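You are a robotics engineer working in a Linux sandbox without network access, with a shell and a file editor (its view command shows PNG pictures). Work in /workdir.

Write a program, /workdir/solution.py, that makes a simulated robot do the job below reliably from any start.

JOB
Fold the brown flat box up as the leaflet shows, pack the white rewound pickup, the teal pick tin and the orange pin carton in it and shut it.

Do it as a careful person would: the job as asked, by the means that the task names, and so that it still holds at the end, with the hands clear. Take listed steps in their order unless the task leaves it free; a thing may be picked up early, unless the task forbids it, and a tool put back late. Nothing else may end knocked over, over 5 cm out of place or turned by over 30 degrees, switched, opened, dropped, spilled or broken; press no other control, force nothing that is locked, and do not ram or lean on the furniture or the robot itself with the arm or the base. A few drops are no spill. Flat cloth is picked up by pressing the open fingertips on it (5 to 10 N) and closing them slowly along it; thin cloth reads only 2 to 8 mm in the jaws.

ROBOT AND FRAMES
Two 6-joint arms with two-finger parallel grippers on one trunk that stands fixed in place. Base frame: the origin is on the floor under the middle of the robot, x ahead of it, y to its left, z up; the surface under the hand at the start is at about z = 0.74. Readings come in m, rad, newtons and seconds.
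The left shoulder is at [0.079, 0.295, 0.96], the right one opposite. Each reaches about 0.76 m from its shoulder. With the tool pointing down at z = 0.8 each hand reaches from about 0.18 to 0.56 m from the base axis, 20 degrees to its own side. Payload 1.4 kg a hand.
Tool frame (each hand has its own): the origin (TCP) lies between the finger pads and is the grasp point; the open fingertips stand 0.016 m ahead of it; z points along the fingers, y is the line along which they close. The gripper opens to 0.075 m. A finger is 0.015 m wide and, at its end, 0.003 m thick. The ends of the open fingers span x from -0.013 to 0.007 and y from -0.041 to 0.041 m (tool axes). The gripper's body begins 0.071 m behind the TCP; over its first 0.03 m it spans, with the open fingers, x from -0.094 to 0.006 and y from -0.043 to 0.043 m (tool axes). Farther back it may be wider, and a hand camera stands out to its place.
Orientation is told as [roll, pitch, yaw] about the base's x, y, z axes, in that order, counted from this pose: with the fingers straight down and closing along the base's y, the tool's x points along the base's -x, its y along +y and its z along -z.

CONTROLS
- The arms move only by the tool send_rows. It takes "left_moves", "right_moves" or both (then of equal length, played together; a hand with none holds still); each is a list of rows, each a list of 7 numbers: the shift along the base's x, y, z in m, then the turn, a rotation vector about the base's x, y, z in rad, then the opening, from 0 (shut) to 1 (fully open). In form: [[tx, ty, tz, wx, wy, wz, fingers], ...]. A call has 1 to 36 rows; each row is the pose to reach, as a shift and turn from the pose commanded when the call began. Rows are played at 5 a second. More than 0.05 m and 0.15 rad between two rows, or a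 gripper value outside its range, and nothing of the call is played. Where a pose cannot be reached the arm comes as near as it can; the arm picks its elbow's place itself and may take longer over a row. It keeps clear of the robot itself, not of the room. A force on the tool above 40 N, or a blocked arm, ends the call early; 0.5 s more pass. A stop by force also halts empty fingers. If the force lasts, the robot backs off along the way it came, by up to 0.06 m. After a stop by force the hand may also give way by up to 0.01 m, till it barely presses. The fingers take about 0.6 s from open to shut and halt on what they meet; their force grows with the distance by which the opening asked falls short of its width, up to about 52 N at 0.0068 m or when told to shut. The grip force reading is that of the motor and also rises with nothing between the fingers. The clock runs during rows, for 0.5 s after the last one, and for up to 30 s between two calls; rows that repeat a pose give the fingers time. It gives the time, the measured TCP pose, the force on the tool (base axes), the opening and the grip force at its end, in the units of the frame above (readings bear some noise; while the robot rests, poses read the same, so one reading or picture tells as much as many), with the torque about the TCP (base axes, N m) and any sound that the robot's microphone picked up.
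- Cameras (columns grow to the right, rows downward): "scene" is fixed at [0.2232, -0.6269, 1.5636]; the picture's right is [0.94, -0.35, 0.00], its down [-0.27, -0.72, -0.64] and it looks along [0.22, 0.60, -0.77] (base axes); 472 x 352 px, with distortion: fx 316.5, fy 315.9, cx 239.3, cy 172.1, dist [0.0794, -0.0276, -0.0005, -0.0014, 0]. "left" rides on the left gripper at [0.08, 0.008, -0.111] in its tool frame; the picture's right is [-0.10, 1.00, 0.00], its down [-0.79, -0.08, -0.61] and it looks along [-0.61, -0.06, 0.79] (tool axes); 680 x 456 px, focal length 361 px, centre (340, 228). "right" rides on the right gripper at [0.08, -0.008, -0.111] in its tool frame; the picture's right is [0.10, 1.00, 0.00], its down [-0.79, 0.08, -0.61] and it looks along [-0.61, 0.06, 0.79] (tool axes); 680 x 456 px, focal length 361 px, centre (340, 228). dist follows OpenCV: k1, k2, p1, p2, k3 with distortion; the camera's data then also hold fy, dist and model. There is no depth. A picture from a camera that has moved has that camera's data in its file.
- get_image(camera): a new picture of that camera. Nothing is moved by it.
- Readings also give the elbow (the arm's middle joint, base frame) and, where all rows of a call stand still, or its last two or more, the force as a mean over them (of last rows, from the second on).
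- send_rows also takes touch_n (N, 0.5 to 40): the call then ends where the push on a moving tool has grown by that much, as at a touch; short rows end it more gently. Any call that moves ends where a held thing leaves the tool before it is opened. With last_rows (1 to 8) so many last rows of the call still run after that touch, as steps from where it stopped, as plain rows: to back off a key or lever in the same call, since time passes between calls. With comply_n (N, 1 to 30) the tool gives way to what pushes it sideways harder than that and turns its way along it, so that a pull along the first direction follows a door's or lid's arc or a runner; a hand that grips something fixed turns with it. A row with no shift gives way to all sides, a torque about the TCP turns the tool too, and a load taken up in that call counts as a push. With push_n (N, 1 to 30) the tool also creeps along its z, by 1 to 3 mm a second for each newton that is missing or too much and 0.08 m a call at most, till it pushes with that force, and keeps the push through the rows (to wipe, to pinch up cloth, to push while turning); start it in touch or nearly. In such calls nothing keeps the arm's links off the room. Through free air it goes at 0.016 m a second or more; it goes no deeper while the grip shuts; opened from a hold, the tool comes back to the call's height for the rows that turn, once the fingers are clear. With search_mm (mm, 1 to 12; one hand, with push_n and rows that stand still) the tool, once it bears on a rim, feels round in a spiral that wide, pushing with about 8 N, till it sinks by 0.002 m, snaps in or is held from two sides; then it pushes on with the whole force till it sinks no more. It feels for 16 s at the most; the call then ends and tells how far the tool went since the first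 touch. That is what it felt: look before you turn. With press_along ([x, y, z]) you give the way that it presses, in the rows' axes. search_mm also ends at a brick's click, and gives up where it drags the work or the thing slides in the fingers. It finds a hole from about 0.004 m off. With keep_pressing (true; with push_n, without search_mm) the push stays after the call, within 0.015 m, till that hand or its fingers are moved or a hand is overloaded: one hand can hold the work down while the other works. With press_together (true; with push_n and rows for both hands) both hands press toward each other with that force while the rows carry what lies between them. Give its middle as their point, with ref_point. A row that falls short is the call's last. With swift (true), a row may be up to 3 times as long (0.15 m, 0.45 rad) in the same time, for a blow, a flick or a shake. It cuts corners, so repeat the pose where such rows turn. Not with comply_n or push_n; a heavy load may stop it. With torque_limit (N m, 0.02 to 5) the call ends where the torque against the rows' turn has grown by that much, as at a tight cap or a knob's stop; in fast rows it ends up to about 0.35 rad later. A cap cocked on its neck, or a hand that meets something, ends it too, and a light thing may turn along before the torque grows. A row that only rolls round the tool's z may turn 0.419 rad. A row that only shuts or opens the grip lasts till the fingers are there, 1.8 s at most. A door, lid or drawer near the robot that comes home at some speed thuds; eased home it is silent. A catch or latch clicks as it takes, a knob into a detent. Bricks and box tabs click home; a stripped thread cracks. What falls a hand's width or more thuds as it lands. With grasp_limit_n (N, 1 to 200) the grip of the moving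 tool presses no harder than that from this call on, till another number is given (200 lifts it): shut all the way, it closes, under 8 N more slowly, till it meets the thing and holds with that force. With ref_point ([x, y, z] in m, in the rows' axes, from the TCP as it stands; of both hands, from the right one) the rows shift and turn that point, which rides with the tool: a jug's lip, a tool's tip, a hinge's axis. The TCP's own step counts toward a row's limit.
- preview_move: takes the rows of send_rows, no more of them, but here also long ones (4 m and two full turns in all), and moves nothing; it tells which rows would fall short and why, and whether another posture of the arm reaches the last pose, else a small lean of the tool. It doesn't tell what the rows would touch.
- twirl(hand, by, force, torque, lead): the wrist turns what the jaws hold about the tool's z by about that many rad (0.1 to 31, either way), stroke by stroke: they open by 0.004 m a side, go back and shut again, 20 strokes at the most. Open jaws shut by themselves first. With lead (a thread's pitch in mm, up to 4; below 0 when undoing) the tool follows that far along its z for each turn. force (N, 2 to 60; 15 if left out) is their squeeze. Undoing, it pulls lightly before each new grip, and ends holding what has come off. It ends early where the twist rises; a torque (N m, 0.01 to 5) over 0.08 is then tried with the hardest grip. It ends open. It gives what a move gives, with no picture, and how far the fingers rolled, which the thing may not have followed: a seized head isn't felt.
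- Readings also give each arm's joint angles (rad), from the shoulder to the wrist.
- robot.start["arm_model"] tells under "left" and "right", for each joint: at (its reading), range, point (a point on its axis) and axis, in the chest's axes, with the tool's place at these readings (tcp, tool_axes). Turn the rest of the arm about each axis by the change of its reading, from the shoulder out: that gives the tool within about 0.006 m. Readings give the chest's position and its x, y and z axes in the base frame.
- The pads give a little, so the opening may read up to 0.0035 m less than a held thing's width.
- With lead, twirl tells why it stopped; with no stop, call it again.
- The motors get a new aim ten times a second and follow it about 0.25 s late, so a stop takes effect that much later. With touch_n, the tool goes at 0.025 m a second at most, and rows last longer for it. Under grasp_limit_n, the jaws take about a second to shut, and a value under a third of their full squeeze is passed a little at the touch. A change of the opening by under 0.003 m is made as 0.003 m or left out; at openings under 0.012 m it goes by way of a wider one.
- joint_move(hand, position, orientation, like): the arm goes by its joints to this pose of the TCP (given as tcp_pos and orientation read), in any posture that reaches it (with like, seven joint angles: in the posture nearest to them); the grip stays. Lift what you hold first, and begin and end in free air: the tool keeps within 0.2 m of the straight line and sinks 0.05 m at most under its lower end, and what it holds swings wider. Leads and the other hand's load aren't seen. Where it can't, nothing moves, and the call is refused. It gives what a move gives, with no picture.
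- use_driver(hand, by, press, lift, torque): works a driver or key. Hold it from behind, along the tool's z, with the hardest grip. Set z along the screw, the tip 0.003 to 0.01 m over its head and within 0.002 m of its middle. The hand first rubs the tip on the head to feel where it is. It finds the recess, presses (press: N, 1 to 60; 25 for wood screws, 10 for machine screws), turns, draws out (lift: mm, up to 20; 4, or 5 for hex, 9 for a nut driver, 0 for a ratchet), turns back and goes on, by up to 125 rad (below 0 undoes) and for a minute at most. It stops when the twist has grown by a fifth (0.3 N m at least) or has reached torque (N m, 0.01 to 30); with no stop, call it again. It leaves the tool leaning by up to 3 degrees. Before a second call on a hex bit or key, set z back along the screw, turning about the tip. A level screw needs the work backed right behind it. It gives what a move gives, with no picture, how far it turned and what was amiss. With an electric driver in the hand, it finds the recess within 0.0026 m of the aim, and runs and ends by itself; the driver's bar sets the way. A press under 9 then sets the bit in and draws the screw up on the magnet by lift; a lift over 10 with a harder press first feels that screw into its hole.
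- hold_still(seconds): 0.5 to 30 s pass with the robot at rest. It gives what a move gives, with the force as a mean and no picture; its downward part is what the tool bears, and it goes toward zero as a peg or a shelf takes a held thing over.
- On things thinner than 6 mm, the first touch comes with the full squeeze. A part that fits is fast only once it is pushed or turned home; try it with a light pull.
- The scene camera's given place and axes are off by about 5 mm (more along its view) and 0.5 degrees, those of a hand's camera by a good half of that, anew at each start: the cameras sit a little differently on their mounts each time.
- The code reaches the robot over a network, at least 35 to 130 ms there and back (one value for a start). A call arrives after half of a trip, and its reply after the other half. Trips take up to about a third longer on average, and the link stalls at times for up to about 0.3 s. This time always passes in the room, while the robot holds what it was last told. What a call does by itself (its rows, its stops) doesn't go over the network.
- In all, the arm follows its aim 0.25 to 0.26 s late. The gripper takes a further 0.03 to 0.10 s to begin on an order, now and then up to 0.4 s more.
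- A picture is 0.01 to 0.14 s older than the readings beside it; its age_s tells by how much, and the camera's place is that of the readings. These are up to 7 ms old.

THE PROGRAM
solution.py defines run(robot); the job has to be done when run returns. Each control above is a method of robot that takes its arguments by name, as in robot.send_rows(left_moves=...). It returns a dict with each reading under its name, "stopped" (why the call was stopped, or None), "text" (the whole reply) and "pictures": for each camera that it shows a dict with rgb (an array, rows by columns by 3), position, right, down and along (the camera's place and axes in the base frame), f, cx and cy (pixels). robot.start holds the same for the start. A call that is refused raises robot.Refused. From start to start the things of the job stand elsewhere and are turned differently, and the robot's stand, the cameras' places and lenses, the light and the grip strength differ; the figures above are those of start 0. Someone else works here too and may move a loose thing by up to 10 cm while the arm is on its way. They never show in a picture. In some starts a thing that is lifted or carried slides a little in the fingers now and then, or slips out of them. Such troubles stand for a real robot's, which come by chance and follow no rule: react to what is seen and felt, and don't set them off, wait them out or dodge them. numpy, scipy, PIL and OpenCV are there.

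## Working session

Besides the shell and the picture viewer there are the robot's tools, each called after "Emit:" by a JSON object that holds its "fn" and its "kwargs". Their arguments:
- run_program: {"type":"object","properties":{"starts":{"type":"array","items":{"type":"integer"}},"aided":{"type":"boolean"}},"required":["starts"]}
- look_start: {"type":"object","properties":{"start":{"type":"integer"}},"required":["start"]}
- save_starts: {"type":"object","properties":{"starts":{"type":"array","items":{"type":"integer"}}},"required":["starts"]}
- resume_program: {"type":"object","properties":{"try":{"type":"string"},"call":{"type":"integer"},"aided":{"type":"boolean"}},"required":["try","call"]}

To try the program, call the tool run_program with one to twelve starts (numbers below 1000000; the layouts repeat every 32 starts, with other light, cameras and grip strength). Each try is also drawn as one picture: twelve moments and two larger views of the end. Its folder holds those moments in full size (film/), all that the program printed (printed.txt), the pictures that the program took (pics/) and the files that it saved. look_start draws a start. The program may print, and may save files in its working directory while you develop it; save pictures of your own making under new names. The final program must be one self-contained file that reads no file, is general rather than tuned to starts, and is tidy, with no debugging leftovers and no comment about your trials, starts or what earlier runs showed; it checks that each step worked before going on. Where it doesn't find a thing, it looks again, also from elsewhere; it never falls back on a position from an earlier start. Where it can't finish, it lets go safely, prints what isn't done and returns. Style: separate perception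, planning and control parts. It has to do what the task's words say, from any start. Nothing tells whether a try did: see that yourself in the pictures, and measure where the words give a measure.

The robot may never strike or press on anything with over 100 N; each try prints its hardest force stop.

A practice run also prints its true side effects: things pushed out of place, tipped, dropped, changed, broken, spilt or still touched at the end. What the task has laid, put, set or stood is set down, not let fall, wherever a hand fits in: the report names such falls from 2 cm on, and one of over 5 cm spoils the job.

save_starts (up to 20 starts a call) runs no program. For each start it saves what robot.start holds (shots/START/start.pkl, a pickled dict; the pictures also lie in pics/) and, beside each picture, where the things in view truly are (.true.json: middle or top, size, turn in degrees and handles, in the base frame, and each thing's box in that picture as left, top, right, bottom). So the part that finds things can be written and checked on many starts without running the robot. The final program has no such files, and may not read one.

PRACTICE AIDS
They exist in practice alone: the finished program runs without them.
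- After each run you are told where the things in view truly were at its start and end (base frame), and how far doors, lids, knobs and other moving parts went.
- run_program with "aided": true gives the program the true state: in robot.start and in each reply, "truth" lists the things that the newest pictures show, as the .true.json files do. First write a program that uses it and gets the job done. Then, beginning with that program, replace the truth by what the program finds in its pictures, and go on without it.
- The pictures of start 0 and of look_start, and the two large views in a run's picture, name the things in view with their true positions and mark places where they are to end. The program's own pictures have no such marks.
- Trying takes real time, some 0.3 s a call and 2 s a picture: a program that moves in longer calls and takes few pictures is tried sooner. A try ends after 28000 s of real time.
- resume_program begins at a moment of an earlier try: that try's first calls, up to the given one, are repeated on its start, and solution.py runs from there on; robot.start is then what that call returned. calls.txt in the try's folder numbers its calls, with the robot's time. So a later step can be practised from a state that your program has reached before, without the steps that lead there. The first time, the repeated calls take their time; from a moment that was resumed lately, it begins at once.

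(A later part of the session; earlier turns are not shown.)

Emit:
{"fn": "run_program", "kwargs": {"starts": [52,56,40,47,55,59,60,61,62,63,83,65], "aided": true}}

```text
start 52: the program ran to its end; ended at 434 s after 144 calls; force stops 0; side effects: none; picture: runs/089_start52/film.png
truly, at the start (base frame, m): brown flat box middle [0.273, 0.091, 0.741], turned -68.0 degrees; white rewound pickup middle [0.426, 0.359, 0.749], turned -171.0 degrees; brown flat box inside top [0.275, 0.092, 0.743], turned -68.0 degrees; teal pick tin middle [0.465, -0.054, 0.748], turned -21.0 degrees; orange pin carton middle [0.431, -0.145, 0.748], turned -61.0 degrees; rectifier valve middle [0.308, -0.281, 0.794], turned -55.0 degrees; black amplifier knob middle [0.25, -0.43, 0.749], turned -105.0 degrees; black amplifier knob middle [0.25, -0.37, 0.749], turned -130.0 degrees; valve amplifier middle [0.4, -0.49, 0.796], turned -90.0 degrees; power valve middle [0.37, -0.281, 0.788], turned -70.0 degrees; brown flat box left back ear middle [0.301, 0.229, 0.741], turned to 0.0 degrees (shut 90.0, open 0.0); power valve middle [0.432, -0.281, 0.788], turned -120.0 degrees; small valve middle [0.308, -0.229, 0.778], turned -90.0 degrees; brown flat box left lid wing middle [0.375, 0.248, 0.741], turned to 0.0 degrees (shut 90.0, open 0.0); small valve middle [0.37, -0.229, 0.778], turned -90.0 degrees; brown flat box left side middle [0.229, 0.201, 0.741], turned to 0.0 degrees (shut 90.0, open 0.0)
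truly, at the end (base frame, m): brown flat box middle [0.355, 0.1, 0.742], turned -87.0 degrees; white rewound pickup middle [0.426, 0.359, 0.749], turned -171.0 degrees; brown flat box inside top [0.357, 0.1, 0.743], turned -87.0 degrees; teal pick tin middle [0.465, -0.054, 0.748], turned -21.0 degrees; orange pin carton middle [0.431, -0.145, 0.748], turned -61.0 degrees; brown flat box right front ear middle [0.287, -0.018, 0.763], turned to -40.0 degrees (shut 90.0, open 0.0); brown flat box right side middle [0.36, 0.003, 0.763], turned to 89.1 degrees (shut 90.0, open 0.0); brown flat box left side middle [0.35, 0.196, 0.763], turned to 91.4 degrees (shut 90.0, open 0.0); brown flat box left front ear middle [0.271, 0.185, 0.763], turned to 14.5 degrees (shut 90.0, open 0.0); brown flat box right back ear middle [0.433, -0.009, 0.763], turned to -40.2 degrees (shut 90.0, open 0.0); brown flat box left back ear middle [0.421, 0.215, 0.763], turned to -38.9 degrees (shut 90.0, open 0.0); small valve middle [0.37, -0.229, 0.778], turned -90.0 degrees; small valve middle [0.308, -0.229, 0.778], turned -90.0 degrees; small valve middle [0.432, -0.229, 0.778], turned -90.0 degrees; valve block middle [0.37, -0.255, 0.749], turned -90.0 degrees; rectifier valve middle [0.308, -0.281, 0.794], turned -55.0 degrees
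truly, parts that move: brown flat box left back ear turns from 90 (shut) to 0 (open) degrees: 0 at the start, -73.6 to 0.2 on the way, -38.9 at the end; brown flat box left lid wing turns from 90 (shut) to 0 (open) degrees: 0 at the start, 0 to 1 on the way, 1 at the end; brown flat box left side turns from 90 (shut) to 0 (open) degrees: 0 at the start, 0 to 159.2 on the way, 91.4 at the end; brown flat box back wall turns from 90 (shut) to 0 (open) degrees: -0 at the start, -0.1 to 0.3 on the way, -0.1 at the end; brown flat box front wall turns from 90 (shut) to 0 (open) degrees: -0 at the start, -0 to 0.1 on the way, -0 at the end; brown flat box lid turns from 90 (shut) to 0 (open) degrees: -0 at the start, -0 to 0.1 on the way, 0.1 at the end; brown flat box wall top turns from 90 (shut) to 0 (open) degrees: -0 at the start, -0 to -0 on the way, 0 at the end; brown flat box right side turns from 90 (shut) to 0 (open) degrees: 0 at the start, 0 to 159.9 on the way, 89.1 at the end
GIVEUP the step 'ears' fails

start 56: the program ran to its end; ended at 932 s after 322 calls; force stops 0; side effects: none; picture: runs/089_start56/film.png
truly, at the start (base frame, m): brown flat box middle [0.325, 0.115, 0.741], turned -85.0 degrees; white rewound pickup middle [0.356, 0.31, 0.749], turned 152.0 degrees; brown flat box inside top [0.327, 0.115, 0.743], turned -85.0 degrees; teal pick tin middle [0.475, -0.125, 0.748], turned -4.0 degrees; orange pin carton middle [0.278, -0.109, 0.748], turned -11.0 degrees; brown flat box right front ear middle [0.257, -0.01, 0.741], turned to -0.0 degrees (shut 90.0, open 0.0); brown flat box right side middle [0.337, -0.003, 0.741], turned to 0.0 degrees (shut 90.0, open 0.0); brown flat box left side middle [0.314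, 0.232, 0.741], turned to 0.0 degrees (shut 90.0, open 0.0); brown flat box left back ear middle [0.391, 0.24, 0.741], turned to 0.0 degrees (shut 90.0, open 0.0); brown flat box front wall middle [0.248, 0.107, 0.741], turned to -0.0 degrees (shut 90.0, open 0.0); brown flat box wall top middle [0.223, 0.105, 0.741], turned to -0.0 degrees (shut 90.0, open 0.0); brown flat box right back ear middle [0.414, 0.005, 0.741], turned to 0.0 degrees (shut 90.0, open 0.0); brown flat box inner wall middle [0.198, 0.103, 0.741], turned to -0.0 degrees (shut 90.0, open 0.0); small valve middle [0.308, -0.229, 0.778], turned -90.0 degrees; brown flat box left lid wing middle [0.468, 0.236, 0.741], turned to 0.0 degrees (shut 90.0, open 0.0); brown flat box left front ear middle [0.234, 0.225, 0.741], turned to -0.0 degrees (shut 90.0, open 0.0)
truly, at the end (base frame, m): brown flat box inside top [0.343, 0.091, 0.743], turned -85.0 degrees; rectifier valve middle [0.308, -0.281, 0.794], turned -55.0 degrees; power valve middle [0.37, -0.281, 0.788], turned -70.0 degrees; small valve middle [0.308, -0.229, 0.778], turned -90.0 degrees; small valve middle [0.37, -0.229, 0.778], turned -90.0 degrees; power valve middle [0.432, -0.281, 0.788], turned -120.0 degrees; valve block middle [0.37, -0.255, 0.749], turned -90.0 degrees; brown flat box left side middle [0.333, 0.187, 0.763], turned to 89.8 degrees (shut 90.0, open 0.0); brown flat box left lid wing middle [0.339, 0.181, 0.766], turned to 98.4 degrees (shut 90.0, open 0.0); small valve middle [0.432, -0.229, 0.778], turned -90.0 degrees; white power plug middle [0.327, 0.476, 0.745], turned 90.0 degrees; valve amplifier middle [0.4, -0.49, 0.796], turned -90.0 degrees; brown flat box wall top middle [0.288, 0.086, 0.785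], turned to 85.5 degrees (shut 90.0, open 0.0); brown flat box lid middle [0.349, 0.092, 0.782], turned to 95.9 degrees (shut 90.0, open 0.0); white power lead middle [0.216, 0.5, 0.742]; white power plug middle [0.327, 0.524, 0.745], turned 90.0 degrees
truly, parts that move: brown flat box right front ear turns from 90 (shut) to 0 (open) degrees: -0 at the start, -73.9 to 151.7 on the way, 89.5 at the end; brown flat box right side turns from 90 (shut) to 0 (open) degrees: 0 at the start, 0 to 159.3 on the way, 90.1 at the end; brown flat box left side turns from 90 (shut) to 0 (open) degrees: 0 at the start, 0 to 159.1 on the way, 89.8 at the end; brown flat box left back ear turns from 90 (shut) to 0 (open) degrees: 0 at the start, -73.2 to 146.4 on the way, 89.4 at the end; brown flat box front wall turns from 90 (shut) to 0 (open) degrees: -0 at the start, -0 to 90.6 on the way, 89.3 at the end; brown flat box wall top turns from 90 (shut) to 0 (open) degrees: -0 at the start, -0 to 98.5 on the way, 85.5 at the end; brown flat box right back ear turns from 90 (shut) to 0 (open) degrees: 0 at the start, -73.9 to 146.9 on the way, 89.4 at the end; brown flat box inner wall turns from 90 (shut) to 0 (open) degrees: -0 at the start, -0 to 109.6 on the way, 93.5 at the end
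DONE

start 40: the program ran to its end; ended at 499 s after 178 calls; force stops 0; side effects: none; picture: runs/089_start40/film.png
truly, at the start (base frame, m): brown flat box middle [0.242, 0.138, 0.741], turned -123.0 degrees; white rewound pickup middle [0.391, 0.322, 0.749], turned 132.0 degrees; brown flat box inside top [0.244, 0.137, 0.743], turned -123.0 degrees; teal pick tin middle [0.336, -0.116, 0.748], turned -55.0 degrees; orange pin carton middle [0.235, -0.107, 0.748], turned 142.0 degrees; brown flat box right lid wing middle [0.312, -0.036, 0.741], turned to 0.0 degrees (shut 90.0, open 0.0); brown flat box right back ear middle [0.243, -0.003, 0.741], turned to 0.0 degrees (shut 90.0, open 0.0); brown flat box right side middle [0.178, 0.039, 0.741], turned to 0.0 degrees (shut 90.0, open 0.0); brown flat box lid middle [0.369, 0.056, 0.741], turned to -0.0 degrees (shut 90.0, open 0.0); brown flat box back wall middle [0.308, 0.096, 0.741], turned to -0.0 degrees (shut 90.0, open 0.0); brown flat box left side middle [0.307, 0.237, 0.741], turned to 0.0 degrees (shut 90.0, open 0.0); brown flat box left front ear middle [0.239, 0.281, 0.741], turned to -0.0 degrees (shut 90.0, open 0.0); brown flat box lid flap middle [0.426, 0.018, 0.741], turned to 0.0 degrees (shut 90.0, open 0.0); small valve middle [0.258, -0.229, 0.778], turned -90.0 degrees; brown flat box left back ear middle [0.372, 0.195, 0.741], turned to 0.0 degrees (shut 90.0, open 0.0); small valve middle [0.32, -0.229, 0.778], turned -90.0 degrees
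truly, at the end (base frame, m): brown flat box middle [0.302, 0.033, 0.742], turned -100.0 degrees; white rewound pickup middle [0.391, 0.322, 0.749], turned 132.0 degrees; brown flat box inside top [0.303, 0.033, 0.743], turned -100.0 degrees; teal pick tin middle [0.336, -0.116, 0.748], turned -55.0 degrees; orange pin carton middle [0.235, -0.107, 0.748], turned 142.0 degrees; small valve middle [0.258, -0.229, 0.778], turned -90.0 degrees; small valve middle [0.32, -0.229, 0.778], turned -90.0 degrees; rectifier valve middle [0.258, -0.281, 0.794], turned -55.0 degrees; brown flat box left side middle [0.319, 0.128, 0.763], turned to 90.1 degrees (shut 90.0, open 0.0); power valve middle [0.32, -0.281, 0.788], turned -70.0 degrees; brown flat box left front ear middle [0.239, 0.135, 0.763], turned to 15.3 degrees (shut 90.0, open 0.0); brown flat box right front ear middle [0.209, -0.066, 0.763], turned to -39.9 degrees (shut 90.0, open 0.0); brown flat box right side middle [0.285, -0.062, 0.763], turned to 91.1 degrees (shut 90.0, open 0.0); brown flat box left back ear middle [0.392, 0.131, 0.763], turned to -40.8 degrees (shut 90.0, open 0.0); valve block middle [0.32, -0.255, 0.749], turned -90.0 degrees; brown flat box right back ear middle [0.353, -0.089, 0.763], turned to -39.2 degrees (shut 90.0, open 0.0)
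truly, parts that move: brown flat box right lid wing turns from 90 (shut) to 0 (open) degrees: 0 at the start, 0 to 0.6 on the way, 0.6 at the end; brown flat box right back ear turns from 90 (shut) to 0 (open) degrees: 0 at the start, -75.4 to 0.4 on the way, -39.2 at the end; brown flat box right side turns from 90 (shut) to 0 (open) degrees: 0 at the start, 0 to 159.8 on the way, 91.1 at the end; brown flat box lid turns from 90 (shut) to 0 (open) degrees: -0 at the start, -0 to 1.8 on the way, 0.1 at the end; brown flat box back wall turns from 90 (shut) to 0 (open) degrees: -0 at the start, -0.1 to 2.2 on the way, -0.1 at the end; brown flat box left side turns from 90 (shut) to 0 (open) degrees: 0 at the start, 0 to 159.9 on the way, 90.1 at the end; brown flat box left front ear turns from 90 (shut) to 0 (open) degrees: -0 at the start, -75.9 to 52.1 on the way, 15.3 at the end; brown flat box lid flap turns from 90 (shut) to 0 (open) degrees: 0 at the start, 0 to 0.7 on the way, 0.4 at the end
GIVEUP the step 'ears' fails

start 47: the program ran to its end; ended at 1407 s after 406 calls; force stops 0; side effects: none; picture: runs/089_start47/film.png
truly, at the start (base frame, m): brown flat box middle [0.444, 0.07, 0.741], turned -101.0 degrees; white rewound pickup middle [0.395, 0.305, 0.749], turned -68.0 degrees; brown flat box inside top [0.446, 0.07, 0.743], turned -101.0 degrees; teal pick tin middle [0.558, -0.139, 0.748], turned -168.0 degrees; orange pin carton middle [0.393, -0.137, 0.748], turned 55.0 degrees; brown flat box inner wall middle [0.319, 0.093, 0.741], turned to -0.0 degrees (shut 90.0, open 0.0); brown flat box wall top middle [0.343, 0.089, 0.741], turned to -0.0 degrees (shut 90.0, open 0.0); black amplifier knob middle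 [0.35, -0.42, 0.749], turned -130.0 degrees; black amplifier knob middle [0.35, -0.48, 0.749], turned -105.0 degrees; brown flat box front wall middle [0.367, 0.084, 0.741], turned to -0.0 degrees (shut 90.0, open 0.0); rectifier valve middle [0.408, -0.331, 0.794], turned -55.0 degrees; brown flat box left front ear middle [0.387, 0.201, 0.741], turned to -0.0 degrees (shut 90.0, open 0.0); brown flat box right front ear middle [0.344, -0.031, 0.741], turned to -0.0 degrees (shut 90.0, open 0.0); small valve middle [0.408, -0.279, 0.778], turned -90.0 degrees; brown flat box left side middle [0.466, 0.186, 0.741], turned to 0.0 degrees (shut 90.0, open 0.0); power valve middle [0.47, -0.331, 0.788], turned -70.0 degrees
truly, at the end (base frame, m): brown flat box middle [0.341, 0.052, 0.741], turned -90.0 degrees; white rewound pickup middle [0.395, 0.305, 0.749], turned -68.0 degrees; brown flat box inside top [0.343, 0.052, 0.743], turned -90.0 degrees; teal pick tin middle [0.558, -0.139, 0.748], turned -168.0 degrees; orange pin carton middle [0.393, -0.137, 0.748], turned 55.0 degrees; brown flat box left lid wing middle [0.457, 0.142, 0.81], turned to 95.1 degrees (shut 90.0, open 0.0); brown flat box lid flap middle [0.508, 0.051, 0.855], turned to 0.2 degrees (shut 90.0, open 0.0); brown flat box right side middle [0.341, -0.045, 0.763], turned to 89.0 degrees (shut 90.0, open 0.0); brown flat box right front ear middle [0.287, -0.017, 0.763], turned to 89.5 degrees (shut 90.0, open 0.0); brown flat box lid middle [0.468, 0.051, 0.799], turned to 33.2 degrees (shut 90.0, open 0.0); brown flat box right lid wing middle [0.456, -0.039, 0.81], turned to 96.0 degrees (shut 90.0, open 0.0); brown flat box right back ear middle [0.398, -0.021, 0.763], turned to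 79.6 degrees (shut 90.0, open 0.0); brown flat box left back ear middle [0.398, 0.124, 0.763], turned to 83.7 degrees (shut 90.0, open 0.0); small valve middle [0.408, -0.279, 0.778], turned -90.0 degrees; brown flat box left side middle [0.342, 0.149, 0.763], turned to 89.5 degrees (shut 90.0, open 0.0); brown flat box wall top middle [0.288, 0.052, 0.785], turned to 85.3 degrees (shut 90.0, open 0.0)
truly, parts that move: brown flat box inner wall turns from 90 (shut) to 0 (open) degrees: -0 at the start, -0 to 109.1 on the way, 93.7 at the end; brown flat box wall top turns from 90 (shut) to 0 (open) degrees: -0 at the start, -0 to 98.4 on the way, 85.3 at the end; brown flat box front wall turns from 90 (shut) to 0 (open) degrees: -0 at the start, -0 to 90.6 on the way, 89.3 at the end; brown flat box left front ear turns from 90 (shut) to 0 (open) degrees: -0 at the start, -75.5 to 147.1 on the way, 89.5 at the end; brown flat box right front ear turns from 90 (shut) to 0 (open) degrees: -0 at the start, -77 to 151.2 on the way, 89.5 at the end; brown flat box left side turns from 90 (shut) to 0 (open) degrees: 0 at the start, 0 to 159.8 on the way, 89.5 at the end; brown flat box back wall turns from 90 (shut) to 0 (open) degrees: -0 at the start, -0.2 to 28.2 on the way, 21.5 at the end; brown flat box right side turns from 90 (shut) to 0 (open) degrees: 0 at the start, 0 to 160.2 on the way, 89 at the end
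GIVEUP the step 'back' fails

start 55: the program ran to its end; ended at 803 s after 265 calls; force stops 0; side effects: none; picture: runs/089_start55/film.png
truly, at the start (base frame, m): brown flat box middle [0.388, -0.02, 0.741], turned -92.0 degrees; white rewound pickup middle [0.276, 0.185, 0.749], turned 19.0 degrees; brown flat box inside top [0.39, -0.02, 0.743], turned -92.0 degrees; teal pick tin middle [0.32, -0.238, 0.748], turned 25.0 degrees; orange pin carton middle [0.537, -0.254, 0.748], turned -43.0 degrees; brown flat box left front ear middle [0.311, 0.1, 0.741], turned to -0.0 degrees (shut 90.0, open 0.0); brown flat box left side middle [0.392, 0.098, 0.741], turned to 0.0 degrees (shut 90.0, open 0.0); brown flat box front wall middle [0.31, -0.018, 0.741], turned to -0.0 degrees (shut 90.0, open 0.0); brown flat box wall top middle [0.285, -0.017, 0.741], turned to -0.0 degrees (shut 90.0, open 0.0); brown flat box inner wall middle [0.261, -0.016, 0.741], turned to -0.0 degrees (shut 90.0, open 0.0); brown flat box right front ear middle [0.304, -0.136, 0.741], turned to -0.0 degrees (shut 90.0, open 0.0); brown flat box left back ear middle [0.469, 0.095, 0.741], turned to 0.0 degrees (shut 90.0, open 0.0); brown flat box right side middle [0.384, -0.138, 0.741], turned to 0.0 degrees (shut 90.0, open 0.0); brown flat box back wall middle [0.466, -0.023, 0.741], turned to -0.0 degrees (shut 90.0, open 0.0); brown flat box right back ear middle [0.462, -0.14, 0.741], turned to 0.0 degrees (shut 90.0, open 0.0); brown flat box left lid wing middle [0.545, 0.083, 0.741], turned to 0.0 degrees (shut 90.0, open 0.0)
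truly, at the end (base frame, m): brown flat box inside top [0.386, -0.02, 0.743], turned -91.0 degrees; small valve middle [0.358, -0.379, 0.778], turned -90.0 degrees; rectifier valve middle [0.358, -0.431, 0.794], turned -55.0 degrees; small valve middle [0.42, -0.379, 0.778], turned -90.0 degrees; power valve middle [0.42, -0.431, 0.788], turned -70.0 degrees; valve block middle [0.42, -0.405, 0.749], turned -90.0 degrees; small valve middle [0.482, -0.379, 0.778], turned -90.0 degrees; power valve middle [0.482, -0.431, 0.788], turned -120.0 degrees; black amplifier knob middle [0.3, -0.52, 0.749], turned -130.0 degrees; brown flat box right side middle [0.383, -0.117, 0.763], turned to 89.8 degrees (shut 90.0, open 0.0); brown flat box right lid wing middle [0.388, -0.11, 0.767], turned to 98.6 degrees (shut 90.0, open 0.0); brown flat box left side middle [0.385, 0.076, 0.763], turned to 89.8 degrees (shut 90.0, open 0.0); brown flat box left lid wing middle [0.39, 0.069, 0.767], turned to 99.9 degrees (shut 90.0, open 0.0); brown flat box wall top middle [0.33, -0.02, 0.785], turned to 83.2 degrees (shut 90.0, open 0.0); brown flat box front wall middle [0.327, -0.02, 0.763], turned to 89.3 degrees (shut 90.0, open 0.0); brown flat box inner wall middle [0.334, -0.02, 0.764], turned to 95.8 degrees (shut 90.0, open 0.0)
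truly, parts that move: brown flat box left front ear turns from 90 (shut) to 0 (open) degrees: -0 at the start, -75.2 to 148 on the way, 89.5 at the end; brown flat box left side turns from 90 (shut) to 0 (open) degrees: 0 at the start, 0 to 159.7 on the way, 89.8 at the end; brown flat box front wall turns from 90 (shut) to 0 (open) degrees: -0 at the start, -0.3 to 90.6 on the way, 89.3 at the end; brown flat box wall top turns from 90 (shut) to 0 (open) degrees: -0 at the start, -0 to 98.3 on the way, 83.2 at the end; brown flat box inner wall turns from 90 (shut) to 0 (open) degrees: -0 at the start, -0 to 110.2 on the way, 95.8 at the end; brown flat box right front ear turns from 90 (shut) to 0 (open) degrees: -0 at the start, -74.3 to 148.9 on the way, 89.5 at the end; brown flat box left back ear turns from 90 (shut) to 0 (open) degrees: 0 at the start, -75.2 to 146.3 on the way, 89.3 at the end; brown flat box right side turns from 90 (shut) to 0 (open) degrees: 0 at the start, 0 to 159.4 on the way, 89.8 at the end
DONE

start 59: the program ran to its end; ended at 974 s after 317 calls; force stops 0; side effects: none; picture: runs/089_start59/film.png
truly, at the start (base frame, m): brown flat box middle [0.492, -0.089, 0.741], turned -64.0 degrees; white rewound pickup middle [0.424, 0.178, 0.749], turned -158.0 degrees; brown flat box inside top [0.494, -0.088, 0.743], turned -64.0 degrees; teal pick tin middle [0.685, -0.253, 0.748], turned -128.0 degrees; orange pin carton middle [0.388, -0.272, 0.748], turned -174.0 degrees; brown flat box left front ear middle [0.368, -0.019, 0.741], turned to -0.0 degrees (shut 90.0, open 0.0); brown flat box inner wall middle [0.378, -0.145, 0.741], turned to -0.0 degrees (shut 90.0, open 0.0); brown flat box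 left side middle [0.44, 0.017, 0.741], turned to 0.0 degrees (shut 90.0, open 0.0); brown flat box wall top middle [0.4, -0.134, 0.741], turned to -0.0 degrees (shut 90.0, open 0.0); brown flat box front wall middle [0.422, -0.123, 0.741], turned to -0.0 degrees (shut 90.0, open 0.0); brown flat box right front ear middle [0.473, -0.23, 0.741], turned to -0.0 degrees (shut 90.0, open 0.0); small valve middle [0.458, -0.379, 0.778], turned -90.0 degrees; brown flat box left back ear middle [0.509, 0.051, 0.741], turned to 0.0 degrees (shut 90.0, open 0.0); rectifier valve middle [0.458, -0.431, 0.794], turned -55.0 degrees; small valve middle [0.52, -0.379, 0.778], turned -90.0 degrees; brown flat box right side middle [0.545, -0.195, 0.741], turned to 0.0 degrees (shut 90.0, open 0.0)
truly, at the end (base frame, m): brown flat box inside top [0.396, -0.041, 0.743], turned -83.0 degrees; small valve middle [0.458, -0.379, 0.778], turned -90.0 degrees; rectifier valve middle [0.458, -0.431, 0.794], turned -55.0 degrees; brown flat box right side middle [0.405, -0.137, 0.763], turned to 90.1 degrees (shut 90.0, open 0.0); brown flat box right lid wing middle [0.41, -0.13, 0.767], turned to 97.8 degrees (shut 90.0, open 0.0); white power plug middle [0.477, 0.326, 0.745], turned 90.0 degrees; small valve middle [0.52, -0.379, 0.778], turned -90.0 degrees; power valve middle [0.52, -0.431, 0.788], turned -70.0 degrees; black amplifier knob middle [0.4, -0.52, 0.749], turned -130.0 degrees; brown flat box wall top middle [0.341, -0.048, 0.785], turned to 86.5 degrees (shut 90.0, open 0.0); valve block middle [0.52, -0.405, 0.749], turned -90.0 degrees; brown flat box front wall middle [0.337, -0.048, 0.763], turned to 89.3 degrees (shut 90.0, open 0.0); brown flat box inner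 wall middle [0.345, -0.047, 0.764], turned to 92.6 degrees (shut 90.0, open 0.0); brown flat box lid flap middle [0.349, -0.047, 0.764], turned to 84.8 degrees (shut 90.0, open 0.0); brown flat box lid middle [0.401, -0.04, 0.783], turned to 94.8 degrees (shut 90.0, open 0.0); small valve middle [0.582, -0.379, 0.778], turned -90.0 degrees
truly, parts that move: brown flat box left front ear turns from 90 (shut) to 0 (open) degrees: -0 at the start, -76.4 to 148.5 on the way, 89.5 at the end; brown flat box inner wall turns from 90 (shut) to 0 (open) degrees: -0 at the start, -3.6 to 108.9 on the way, 92.6 at the end; brown flat box left side turns from 90 (shut) to 0 (open) degrees: 0 at the start, 0 to 160.1 on the way, 89.9 at the end; brown flat box wall top turns from 90 (shut) to 0 (open) degrees: -0 at the start, -3.9 to 98.5 on the way, 86.5 at the end; brown flat box front wall turns from 90 (shut) to 0 (open) degrees: -0 at the start, -0 to 90.6 on the way, 89.3 at the end; brown flat box right front ear turns from 90 (shut) to 0 (open) degrees: -0 at the start, -74.6 to 145.3 on the way, 89.5 at the end; brown flat box left back ear turns from 90 (shut) to 0 (open) degrees: 0 at the start, -76.4 to 149 on the way, 89.3 at the end; brown flat box right side turns from 90 (shut) to 0 (open) degrees: 0 at the start, 0 to 159.5 on the way, 90.1 at the end
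DONE

start 60: the program ran to its end; ended at 823 s after 267 calls; force stops 0; side effects: none; picture: runs/089_start60/film.png
truly, at the start (base frame, m): brown flat box middle [0.38, 0.049, 0.741], turned -79.0 degrees; white rewound pickup middle [0.612, 0.214, 0.749], turned 143.0 degrees; brown flat box inside top [0.381, 0.049, 0.743], turned -79.0 degrees; teal pick tin middle [0.574, -0.183, 0.748], turned -42.0 degrees; orange pin carton middle [0.471, -0.16, 0.748], turned -31.0 degrees; rectifier valve middle [0.358, -0.381, 0.794], turned -55.0 degrees; black amplifier knob middle [0.3, -0.47, 0.749], turned -130.0 degrees; black amplifier knob middle [0.3, -0.53, 0.749], turned -105.0 degrees; brown flat box left front ear middle [0.278, 0.149, 0.741], turned to -0.0 degrees (shut 90.0, open 0.0); brown flat box front wall middle [0.303, 0.034, 0.741], turned to -0.0 degrees (shut 90.0, open 0.0); brown flat box left side middle [0.357, 0.165, 0.741], turned to 0.0 degrees (shut 90.0, open 0.0); small valve middle [0.358, -0.329, 0.778], turned -90.0 degrees; brown flat box wall top middle [0.278, 0.029, 0.741], turned to -0.0 degrees (shut 90.0, open 0.0); power valve middle [0.42, -0.381, 0.788], turned -70.0 degrees; brown flat box inner wall middle [0.254, 0.024, 0.741], turned to -0.0 degrees (shut 90.0, open 0.0); brown flat box left back ear middle [0.433, 0.179, 0.741], turned to 0.0 degrees (shut 90.0, open 0.0)
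truly, at the end (base frame, m): brown flat box inside top [0.385, 0.047, 0.743], turned -81.0 degrees; rectifier valve middle [0.358, -0.381, 0.794], turned -55.0 degrees; small valve middle [0.358, -0.329, 0.778], turned -90.0 degrees; small valve middle [0.42, -0.329, 0.778], turned -90.0 degrees; power valve middle [0.42, -0.381, 0.788], turned -70.0 degrees; white power lead middle [0.266, 0.4, 0.742]; white power plug middle [0.377, 0.376, 0.745], turned 90.0 degrees; valve block middle [0.42, -0.355, 0.749], turned -90.0 degrees; small valve middle [0.482, -0.329, 0.778], turned -90.0 degrees; white power plug middle [0.377, 0.424, 0.745], turned 90.0 degrees; power valve middle [0.482, -0.381, 0.788], turned -120.0 degrees; black amplifier knob middle [0.3, -0.47, 0.749], turned -130.0 degrees; brown flat box left side middle [0.367, 0.142, 0.763], turned to 89.9 degrees (shut 90.0, open 0.0); yellow patch plug middle [0.367, 0.486, 0.747], turned 90.0 degrees; brown flat box left lid wing middle [0.374, 0.137, 0.766], turned to 98.5 degrees (shut 90.0, open 0.0); yellow patch lead middle [0.256, 0.51, 0.743]
truly, parts that move: brown flat box left front ear turns from 90 (shut) to 0 (open) degrees: -0 at the start, -72.2 to 148.2 on the way, 89.5 at the end; brown flat box front wall turns from 90 (shut) to 0 (open) degrees: -0 at the start, -0 to 90.6 on the way, 89.3 at the end; brown flat box left side turns from 90 (shut) to 0 (open) degrees: 0 at the start, 0 to 158.8 on the way, 89.9 at the end; brown flat box wall top turns from 90 (shut) to 0 (open) degrees: -0 at the start, -0 to 98.2 on the way, 83.2 at the end; brown flat box inner wall turns from 90 (shut) to 0 (open) degrees: -0 at the start, -0.1 to 109.6 on the way, 95.8 at the end; brown flat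 box left back ear turns from 90 (shut) to 0 (open) degrees: 0 at the start, -72.2 to 146.9 on the way, 89.4 at the end; brown flat box back wall turns from 90 (shut) to 0 (open) degrees: -0 at the start, -0.5 to 90.6 on the way, 87.4 at the end; brown flat box right front ear turns from 90 (shut) to 0 (open) degrees: -0 at the start, -75.7 to 146.1 on the way, 89.5 at the end
DONE

start 61: the program ran to its end; ended at 877 s after 300 calls; force stops 0; side effects: none; picture: runs/089_start61/film.png
truly, at the start (base frame, m): brown flat box middle [0.437, 0.055, 0.741], turned -70.0 degrees; white rewound pickup middle [0.385, 0.259, 0.749], turned 127.0 degrees; brown flat box inside top [0.439, 0.056, 0.743], turned -70.0 degrees; teal pick tin middle [0.396, -0.162, 0.748], turned -150.0 degrees; orange pin carton middle [0.516, -0.233, 0.748], turned 66.0 degrees; brown flat box left front ear middle [0.322, 0.139, 0.741], turned to -0.0 degrees (shut 90.0, open 0.0); brown flat box left side middle [0.397, 0.167, 0.741], turned to 0.0 degrees (shut 90.0, open 0.0); small valve middle [0.408, -0.329, 0.778], turned -90.0 degrees; brown flat box right front ear middle [0.401, -0.083, 0.741], turned to -0.0 degrees (shut 90.0, open 0.0); brown flat box wall top middle [0.34, 0.021, 0.741], turned to -0.0 degrees (shut 90.0, open 0.0); brown flat box front wall middle [0.363, 0.029, 0.741], turned to -0.0 degrees (shut 90.0, open 0.0); brown flat box inner wall middle [0.317, 0.012, 0.741], turned to -0.0 degrees (shut 90.0, open 0.0); small valve middle [0.47, -0.329, 0.778], turned -90.0 degrees; rectifier valve middle [0.408, -0.381, 0.794], turned -55.0 degrees; brown flat box left back ear middle [0.47, 0.192, 0.741], turned to 0.0 degrees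 (shut 90.0, open 0.0); brown flat box right side middle [0.477, -0.056, 0.741], turned to 0.0 degrees (shut 90.0, open 0.0)
truly, at the end (base frame, m): brown flat box inside top [0.37, 0.046, 0.743], turned -69.0 degrees; rectifier valve middle [0.408, -0.381, 0.794], turned -55.0 degrees; small valve middle [0.408, -0.329, 0.778], turned -90.0 degrees; white power lead middle [0.316, 0.4, 0.742]; small valve middle [0.47, -0.329, 0.778], turned -90.0 degrees; power valve middle [0.47, -0.381, 0.788], turned -70.0 degrees; white power plug middle [0.427, 0.376, 0.745], turned 90.0 degrees; black amplifier knob middle [0.35, -0.47, 0.749], turned -130.0 degrees; valve block middle [0.47, -0.355, 0.749], turned -90.0 degrees; brown flat box left side middle [0.333, 0.135, 0.763], turned to 89.9 degrees (shut 90.0, open 0.0); brown flat box left lid wing middle [0.341, 0.131, 0.766], turned to 98.2 degrees (shut 90.0, open 0.0); small valve middle [0.532, -0.329, 0.778], turned -90.0 degrees; power valve middle [0.532, -0.381, 0.788], turned -120.0 degrees; black amplifier knob middle [0.35, -0.53, 0.749], turned -105.0 degrees; brown flat box lid middle [0.375, 0.048, 0.781], turned to 96.3 degrees (shut 90.0, open 0.0); brown flat box right side middle [0.404, -0.044, 0.763], turned to 91.4 degrees (shut 90.0, open 0.0)
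truly, parts that move: brown flat box left front ear turns from 90 (shut) to 0 (open) degrees: -0 at the start, -74.7 to 147.5 on the way, 89.5 at the end; brown flat box left side turns from 90 (shut) to 0 (open) degrees: 0 at the start, 0 to 159.5 on the way, 89.9 at the end; brown flat box right front ear turns from 90 (shut) to 0 (open) degrees: -0 at the start, -75.8 to 145.9 on the way, 89.5 at the end; brown flat box wall top turns from 90 (shut) to 0 (open) degrees: -0 at the start, -0 to 98.3 on the way, 84.9 at the end; brown flat box front wall turns from 90 (shut) to 0 (open) degrees: -0 at the start, -0.3 to 90.6 on the way, 89.3 at the end; brown flat box inner wall turns from 90 (shut) to 0 (open) degrees: -0 at the start, -0 to 109.9 on the way, 94.1 at the end; brown flat box left back ear turns from 90 (shut) to 0 (open) degrees: 0 at the start, -74.6 to 148.6 on the way, 89.4 at the end; brown flat box right side turns from 90 (shut) to 0 (open) degrees: 0 at the start, 0 to 159.9 on the way, 91.4 at the end
DONE

start 62: the program ran to its end; ended at 973 s after 333 calls; force stops 0; side effects: none; picture: runs/089_start62/film.png
truly, at the start (base frame, m): brown flat box middle [0.322, -0.011, 0.741], turned -81.0 degrees; white rewound pickup middle [0.495, 0.24, 0.749], turned -122.0 degrees; brown flat box inside top [0.324, -0.011, 0.743], turned -81.0 degrees; teal pick tin middle [0.474, -0.18, 0.748], turned -51.0 degrees; orange pin carton middle [0.312, -0.207, 0.748], turned 9.0 degrees; brown flat box left side middle [0.303, 0.106, 0.741], turned to 0.0 degrees (shut 90.0, open 0.0); brown flat box left back ear middle [0.38, 0.118, 0.741], turned to 0.0 degrees (shut 90.0, open 0.0); brown flat box left front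 ear middle [0.224, 0.092, 0.741], turned to -0.0 degrees (shut 90.0, open 0.0); brown flat box back wall middle [0.4, 0.001, 0.741], turned to -0.0 degrees (shut 90.0, open 0.0); brown flat box left lid wing middle [0.457, 0.12, 0.741], turned to 0.0 degrees (shut 90.0, open 0.0); brown flat box front wall middle [0.245, -0.024, 0.741], turned to -0.0 degrees (shut 90.0, open 0.0); brown flat box right front ear middle [0.262, -0.14, 0.741], turned to -0.0 degrees (shut 90.0, open 0.0); brown flat box wall top middle [0.22, -0.028, 0.741], turned to -0.0 degrees (shut 90.0, open 0.0); brown flat box right side middle [0.341, -0.128, 0.741], turned to 0.0 degrees (shut 90.0, open 0.0); small valve middle [0.358, -0.329, 0.778], turned -90.0 degrees; brown flat box lid middle [0.472, 0.013, 0.741], turned to -0.0 degrees (shut 90.0, open 0.0)
truly, at the end (base frame, m): brown flat box middle [0.379, -0.006, 0.741], turned -83.0 degrees; rectifier valve middle [0.358, -0.381, 0.794], turned -55.0 degrees; small valve middle [0.358, -0.329, 0.778], turned -90.0 degrees; small valve middle [0.42, -0.329, 0.778], turned -90.0 degrees; power valve middle [0.42, -0.381, 0.788], turned -70.0 degrees; valve block middle [0.42, -0.355, 0.749], turned -90.0 degrees; small valve middle [0.482, -0.329, 0.778], turned -90.0 degrees; power valve middle [0.482, -0.381, 0.788], turned -120.0 degrees; brown flat box right side middle [0.39, -0.102, 0.763], turned to 89.8 degrees (shut 90.0, open 0.0); brown flat box right lid wing middle [0.394, -0.094, 0.769], turned to 101.1 degrees (shut 90.0, open 0.0); brown flat box left side middle [0.368, 0.09, 0.763], turned to 89.6 degrees (shut 90.0, open 0.0); brown flat box left lid wing middle [0.373, 0.083, 0.769], turned to 98.2 degrees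 (shut 90.0, open 0.0); brown flat box wall top middle [0.326, -0.013, 0.785], turned to 85.5 degrees (shut 90.0, open 0.0); brown flat box front wall middle [0.322, -0.013, 0.763], turned to 89.3 degrees (shut 90.0, open 0.0); brown flat box lid flap middle [0.334, -0.012, 0.767], turned to 86.2 degrees (shut 90.0, open 0.0); brown flat box inner wall middle [0.329, -0.012, 0.764], turned to 93.5 degrees (shut 90.0, open 0.0)
truly, parts that move: brown flat box left side turns from 90 (shut) to 0 (open) degrees: 0 at the start, 0 to 159.1 on the way, 89.6 at the end; brown flat box left back ear turns from 90 (shut) to 0 (open) degrees: 0 at the start, -73.4 to 144.9 on the way, 89.3 at the end; brown flat box left front ear turns from 90 (shut) to 0 (open) degrees: -0 at the start, -73.4 to 148.8 on the way, 89.5 at the end; brown flat box back wall turns from 90 (shut) to 0 (open) degrees: -0 at the start, -0.3 to 90.6 on the way, 87.1 at the end; brown flat box left lid wing turns from 90 (shut) to 0 (open) degrees: 0 at the start, 0 to 172 on the way, 98.2 at the end; brown flat box front wall turns from 90 (shut) to 0 (open) degrees: -0 at the start, -0.3 to 90.6 on the way, 89.3 at the end; brown flat box right front ear turns from 90 (shut) to 0 (open) degrees: -0 at the start, -75.2 to 146.2 on the way, 89.5 at the end; brown flat box wall top turns from 90 (shut) to 0 (open) degrees: -0 at the start, -0 to 98.2 on the way, 85.5 at the end
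DONE

start 63: the program ran to its end; ended at 832 s after 276 calls; force stops 0; side effects: none; picture: runs/089_start63/film.png
truly, at the start (base frame, m): brown flat box middle [0.385, -0.056, 0.741], turned -60.0 degrees; white rewound pickup middle [0.314, 0.115, 0.749], turned -123.0 degrees; brown flat box inside top [0.387, -0.055, 0.743], turned -60.0 degrees; teal pick tin middle [0.488, -0.335, 0.748], turned -13.0 degrees; orange pin carton middle [0.398, -0.312, 0.748], turned 108.0 degrees; brown flat box left front ear middle [0.257, 0.007, 0.741], turned to -0.0 degrees (shut 90.0, open 0.0); brown flat box left side middle [0.327, 0.047, 0.741], turned to 0.0 degrees (shut 90.0, open 0.0); brown flat box front wall middle [0.317, -0.095, 0.741], turned to -0.0 degrees (shut 90.0, open 0.0); brown flat box wall top middle [0.296, -0.107, 0.741], turned to -0.0 degrees (shut 90.0, open 0.0); brown flat box inner wall middle [0.275, -0.119, 0.741], turned to -0.0 degrees (shut 90.0, open 0.0); brown flat box left back ear middle [0.394, 0.085, 0.741], turned to 0.0 degrees (shut 90.0, open 0.0); rectifier valve middle [0.358, -0.481, 0.794], turned -55.0 degrees; black amplifier knob middle [0.3, -0.57, 0.749], turned -130.0 degrees; brown flat box back wall middle [0.453, -0.017, 0.741], turned to -0.0 degrees (shut 90.0, open 0.0); small valve middle [0.358, -0.429, 0.778], turned -90.0 degrees; black amplifier knob middle [0.3, -0.63, 0.749], turned -105.0 degrees
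truly, at the end (base frame, m): brown flat box middle [0.373, -0.062, 0.741], turned -89.0 degrees; small valve middle [0.358, -0.429, 0.778], turned -90.0 degrees; rectifier valve middle [0.358, -0.481, 0.794], turned -55.0 degrees; small valve middle [0.42, -0.429, 0.778], turned -90.0 degrees; brown flat box right side middle [0.375, -0.158, 0.763], turned to 89.9 degrees (shut 90.0, open 0.0); brown flat box right lid wing middle [0.38, -0.152, 0.768], turned to 98.0 degrees (shut 90.0, open 0.0); power valve middle [0.42, -0.481, 0.788], turned -70.0 degrees; valve block middle [0.42, -0.455, 0.749], turned -90.0 degrees; small valve middle [0.482, -0.429, 0.778], turned -90.0 degrees; brown flat box wall top middle [0.32, -0.063, 0.785], turned to 84.7 degrees (shut 90.0, open 0.0); power valve middle [0.482, -0.481, 0.788], turned -120.0 degrees; brown flat box lid flap middle [0.328, -0.063, 0.766], turned to 85.9 degrees (shut 90.0, open 0.0); brown flat box front wall middle [0.316, -0.063, 0.763], turned to 89.3 degrees (shut 90.0, open 0.0); brown flat box inner wall middle [0.324, -0.063, 0.764], turned to 94.3 degrees (shut 90.0, open 0.0); brown flat box lid middle [0.38, -0.062, 0.784], turned to 93.6 degrees (shut 90.0, open 0.0); pedal board middle [0.489, 0.52, 0.782], turned -90.0 degrees
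truly, parts that move: brown flat box left front ear turns from 90 (shut) to 0 (open) degrees: -0 at the start, -75.3 to 146.9 on the way, 89.5 at the end; brown flat box left side turns from 90 (shut) to 0 (open) degrees: 0 at the start, 0 to 159.7 on the way, 89.6 at the end; brown flat box front wall turns from 90 (shut) to 0 (open) degrees: -0 at the start, -0 to 90.6 on the way, 89.3 at the end; brown flat box wall top turns from 90 (shut) to 0 (open) degrees: -0 at the start, -0 to 98.4 on the way, 84.7 at the end; brown flat box inner wall turns from 90 (shut) to 0 (open) degrees: -0 at the start, -0 to 109.2 on the way, 94.3 at the end; brown flat box left back ear turns from 90 (shut) to 0 (open) degrees: 0 at the start, -75.2 to 145.6 on the way, 89.3 at the end; brown flat box back wall turns from 90 (shut) to 0 (open) degrees: -0 at the start, -0.4 to 90.6 on the way, 87.1 at the end; brown flat box right front ear turns from 90 (shut) to 0 (open) degrees: -0 at the start, -75.9 to 149.1 on the way, 89.5 at the end
DONE

start 83: the program ran to its end; ended at 1520 s after 458 calls; force stops 2, the hardest at 40 N; side effects: none; picture: runs/089_start83/film.png
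truly, at the start (base frame, m): brown flat box middle [0.434, 0.029, 0.741], turned -86.0 degrees; white rewound pickup middle [0.322, 0.26, 0.749], turned 179.0 degrees; brown flat box inside top [0.436, 0.029, 0.743], turned -86.0 degrees; teal pick tin middle [0.456, -0.211, 0.748], turned 92.0 degrees; orange pin carton middle [0.561, -0.158, 0.748], turned 1.0 degrees; small valve middle [0.408, -0.279, 0.778], turned -90.0 degrees; brown flat box left front ear middle [0.346, 0.141, 0.741], turned to -0.0 degrees (shut 90.0, open 0.0); brown flat box right front ear middle [0.362, -0.094, 0.741], turned to -0.0 degrees (shut 90.0, open 0.0); rectifier valve middle [0.408, -0.331, 0.794], turned -55.0 degrees; small valve middle [0.47, -0.279, 0.778], turned -90.0 degrees; brown flat box wall top middle [0.331, 0.022, 0.741], turned to -0.0 degrees (shut 90.0, open 0.0); brown flat box inner wall middle [0.307, 0.02, 0.741], turned to -0.0 degrees (shut 90.0, open 0.0); brown flat box front wall middle [0.356, 0.023, 0.741], turned to -0.0 degrees (shut 90.0, open 0.0); brown flat box left side middle [0.426, 0.147, 0.741], turned to 0.0 degrees (shut 90.0, open 0.0); brown flat box right side middle [0.442, -0.089, 0.741], turned to 0.0 degrees (shut 90.0, open 0.0); power valve middle [0.47, -0.331, 0.788], turned -70.0 degrees
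truly, at the end (base frame, m): brown flat box middle [0.326, 0.04, 0.741], turned -53.0 degrees; white rewound pickup middle [0.3, 0.09, 0.752], turned -143.0 degrees; brown flat box inside top [0.328, 0.041, 0.743], turned -53.0 degrees; teal pick tin middle [0.361, 0.011, 0.751], turned 145.0 degrees; orange pin carton middle [0.325, 0.053, 0.751], turned 39.0 degrees; brown flat box left lid wing middle [0.361, 0.179, 0.819], turned to 97.2 degrees (shut 90.0, open 0.0); brown flat box lid flap middle [0.439, 0.124, 0.864], turned to 72.8 degrees (shut 90.0, open 0.0); brown flat box left back ear middle [0.327, 0.132, 0.763], turned to 84.8 degrees (shut 90.0, open 0.0); brown flat box lid middle [0.424, 0.113, 0.808], turned to 20.2 degrees (shut 90.0, open 0.0); small valve middle [0.408, -0.279, 0.778], turned -90.0 degrees; brown flat box left side middle [0.268, 0.118, 0.763], turned to 89.2 degrees (shut 90.0, open 0.0); brown flat box right side middle [0.384, -0.037, 0.763], turned to 89.6 degrees (shut 90.0, open 0.0); brown flat box back wall middle [0.386, 0.085, 0.754], turned to 34.6 degrees (shut 90.0, open 0.0); small valve middle [0.47, -0.279, 0.778], turned -90.0 degrees; rectifier valve middle [0.408, -0.331, 0.794], turned -55.0 degrees; brown flat box wall top middle [0.283, 0.009, 0.785], turned to 87.4 degrees (shut 90.0, open 0.0)
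truly, parts that move: brown flat box left front ear turns from 90 (shut) to 0 (open) degrees: -0 at the start, -75.4 to 148.7 on the way, 89.5 at the end; brown flat box right front ear turns from 90 (shut) to 0 (open) degrees: -0 at the start, -75.7 to 147.7 on the way, 89.5 at the end; brown flat box wall top turns from 90 (shut) to 0 (open) degrees: -0 at the start, -0 to 98.4 on the way, 87.4 at the end; brown flat box inner wall turns from 90 (shut) to 0 (open) degrees: -0 at the start, -0 to 110.4 on the way, 91.7 at the end; brown flat box front wall turns from 90 (shut) to 0 (open) degrees: -0 at the start, -0.4 to 90.6 on the way, 89.3 at the end; brown flat box left side turns from 90 (shut) to 0 (open) degrees: 0 at the start, 0 to 159.8 on the way, 89.2 at the end; brown flat box right side turns from 90 (shut) to 0 (open) degrees: 0 at the start, 0 to 159.9 on the way, 89.6 at the end; brown flat box back wall turns from 90 (shut) to 0 (open) degrees: -0 at the start, -8.7 to 90.6 on the way, 34.6 at the end
GIVEUP the step 'back' fails

start 65: the program ran to its end; ended at 874 s after 285 calls; force stops 0; side effects: none; picture: runs/089_start65/film.png
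truly, at the start (base frame, m): brown flat box middle [0.384, 0.104, 0.741], turned 84.0 degrees; white rewound pickup middle [0.479, 0.301, 0.749], turned 19.0 degrees; brown flat box inside top [0.382, 0.104, 0.743], turned 84.0 degrees; teal pick tin middle [0.436, -0.117, 0.748], turned 3.0 degrees; orange pin carton middle [0.578, -0.157, 0.748], turned 166.0 degrees; brown flat box right back ear middle [0.319, 0.23, 0.741], turned to 0.0 degrees (shut 90.0, open 0.0); brown flat box right side middle [0.397, 0.222, 0.741], turned to -0.0 degrees (shut 90.0, open 0.0); brown flat box back wall middle [0.306, 0.112, 0.741], turned to -0.0 degrees (shut 90.0, open 0.0); brown flat box right lid wing middle [0.243, 0.227, 0.741], turned to 0.0 degrees (shut 90.0, open 0.0); brown flat box right front ear middle [0.476, 0.213, 0.741], turned to -0.0 degrees (shut 90.0, open 0.0); brown flat box lid middle [0.234, 0.12, 0.741], turned to -0.0 degrees (shut 90.0, open 0.0); brown flat box front wall middle [0.462, 0.096, 0.741], turned to -0.0 degrees (shut 90.0, open 0.0); black amplifier knob middle [0.35, -0.42, 0.749], turned -130.0 degrees; rectifier valve middle [0.408, -0.331, 0.794], turned -55.0 degrees; black amplifier knob middle [0.35, -0.48, 0.749], turned -105.0 degrees; brown flat box wall top middle [0.487, 0.093, 0.741], turned to 0.0 degrees (shut 90.0, open 0.0)
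truly, at the end (base frame, m): brown flat box inside top [0.37, 0.043, 0.743], turned -83.0 degrees; rectifier valve middle [0.408, -0.331, 0.794], turned -55.0 degrees; small valve middle [0.408, -0.279, 0.778], turned -90.0 degrees; black amplifier knob middle [0.35, -0.42, 0.749], turned -130.0 degrees; power valve middle [0.47, -0.331, 0.788], turned -70.0 degrees; small valve middle [0.47, -0.279, 0.778], turned -90.0 degrees; white power lead middle [0.316, 0.45, 0.742]; brown flat box left side middle [0.357, 0.139, 0.763], turned to 89.9 degrees (shut 90.0, open 0.0); black amplifier knob middle [0.35, -0.48, 0.749], turned -105.0 degrees; brown flat box left lid wing middle [0.363, 0.133, 0.766], turned to 98.4 degrees (shut 90.0, open 0.0); valve block middle [0.47, -0.305, 0.749], turned -90.0 degrees; white power plug middle [0.427, 0.426, 0.745], turned 90.0 degrees; power valve middle [0.532, -0.331, 0.788], turned -120.0 degrees; white power plug middle [0.427, 0.474, 0.745], turned 90.0 degrees; small valve middle [0.532, -0.279, 0.778], turned -90.0 degrees; brown flat box wall top middle [0.315, 0.037, 0.785], turned to 90.4 degrees (shut 90.0, open 0.0)
truly, parts that move: brown flat box right back ear turns from 90 (shut) to 0 (open) degrees: 0 at the start, -75 to 146.4 on the way, 89.4 at the end; brown flat box right side turns from 90 (shut) to 0 (open) degrees: -0 at the start, -0 to 159.7 on the way, 91.8 at the end; brown flat box back wall turns from 90 (shut) to 0 (open) degrees: -0 at the start, -0.6 to 90.6 on the way, 87.4 at the end; brown flat box right lid wing turns from 90 (shut) to 0 (open) degrees: 0 at the start, 0 to 172 on the way, 100.8 at the end; brown flat box right front ear turns from 90 (shut) to 0 (open) degrees: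 -0 at the start, -75.1 to 150 on the way, 89.6 at the end; brown flat box lid turns from 90 (shut) to 0 (open) degrees: -0 at the start, -1.5 to 96.3 on the way, 96.3 at the end; brown flat box front wall turns from 90 (shut) to 0 (open) degrees: -0 at the start, -0 to 90.6 on the way, 89.3 at the end; brown flat box wall top turns from 90 (shut) to 0 (open) degrees: 0 at the start, 0 to 98.2 on the way, 90.4 at the end
DONE
```

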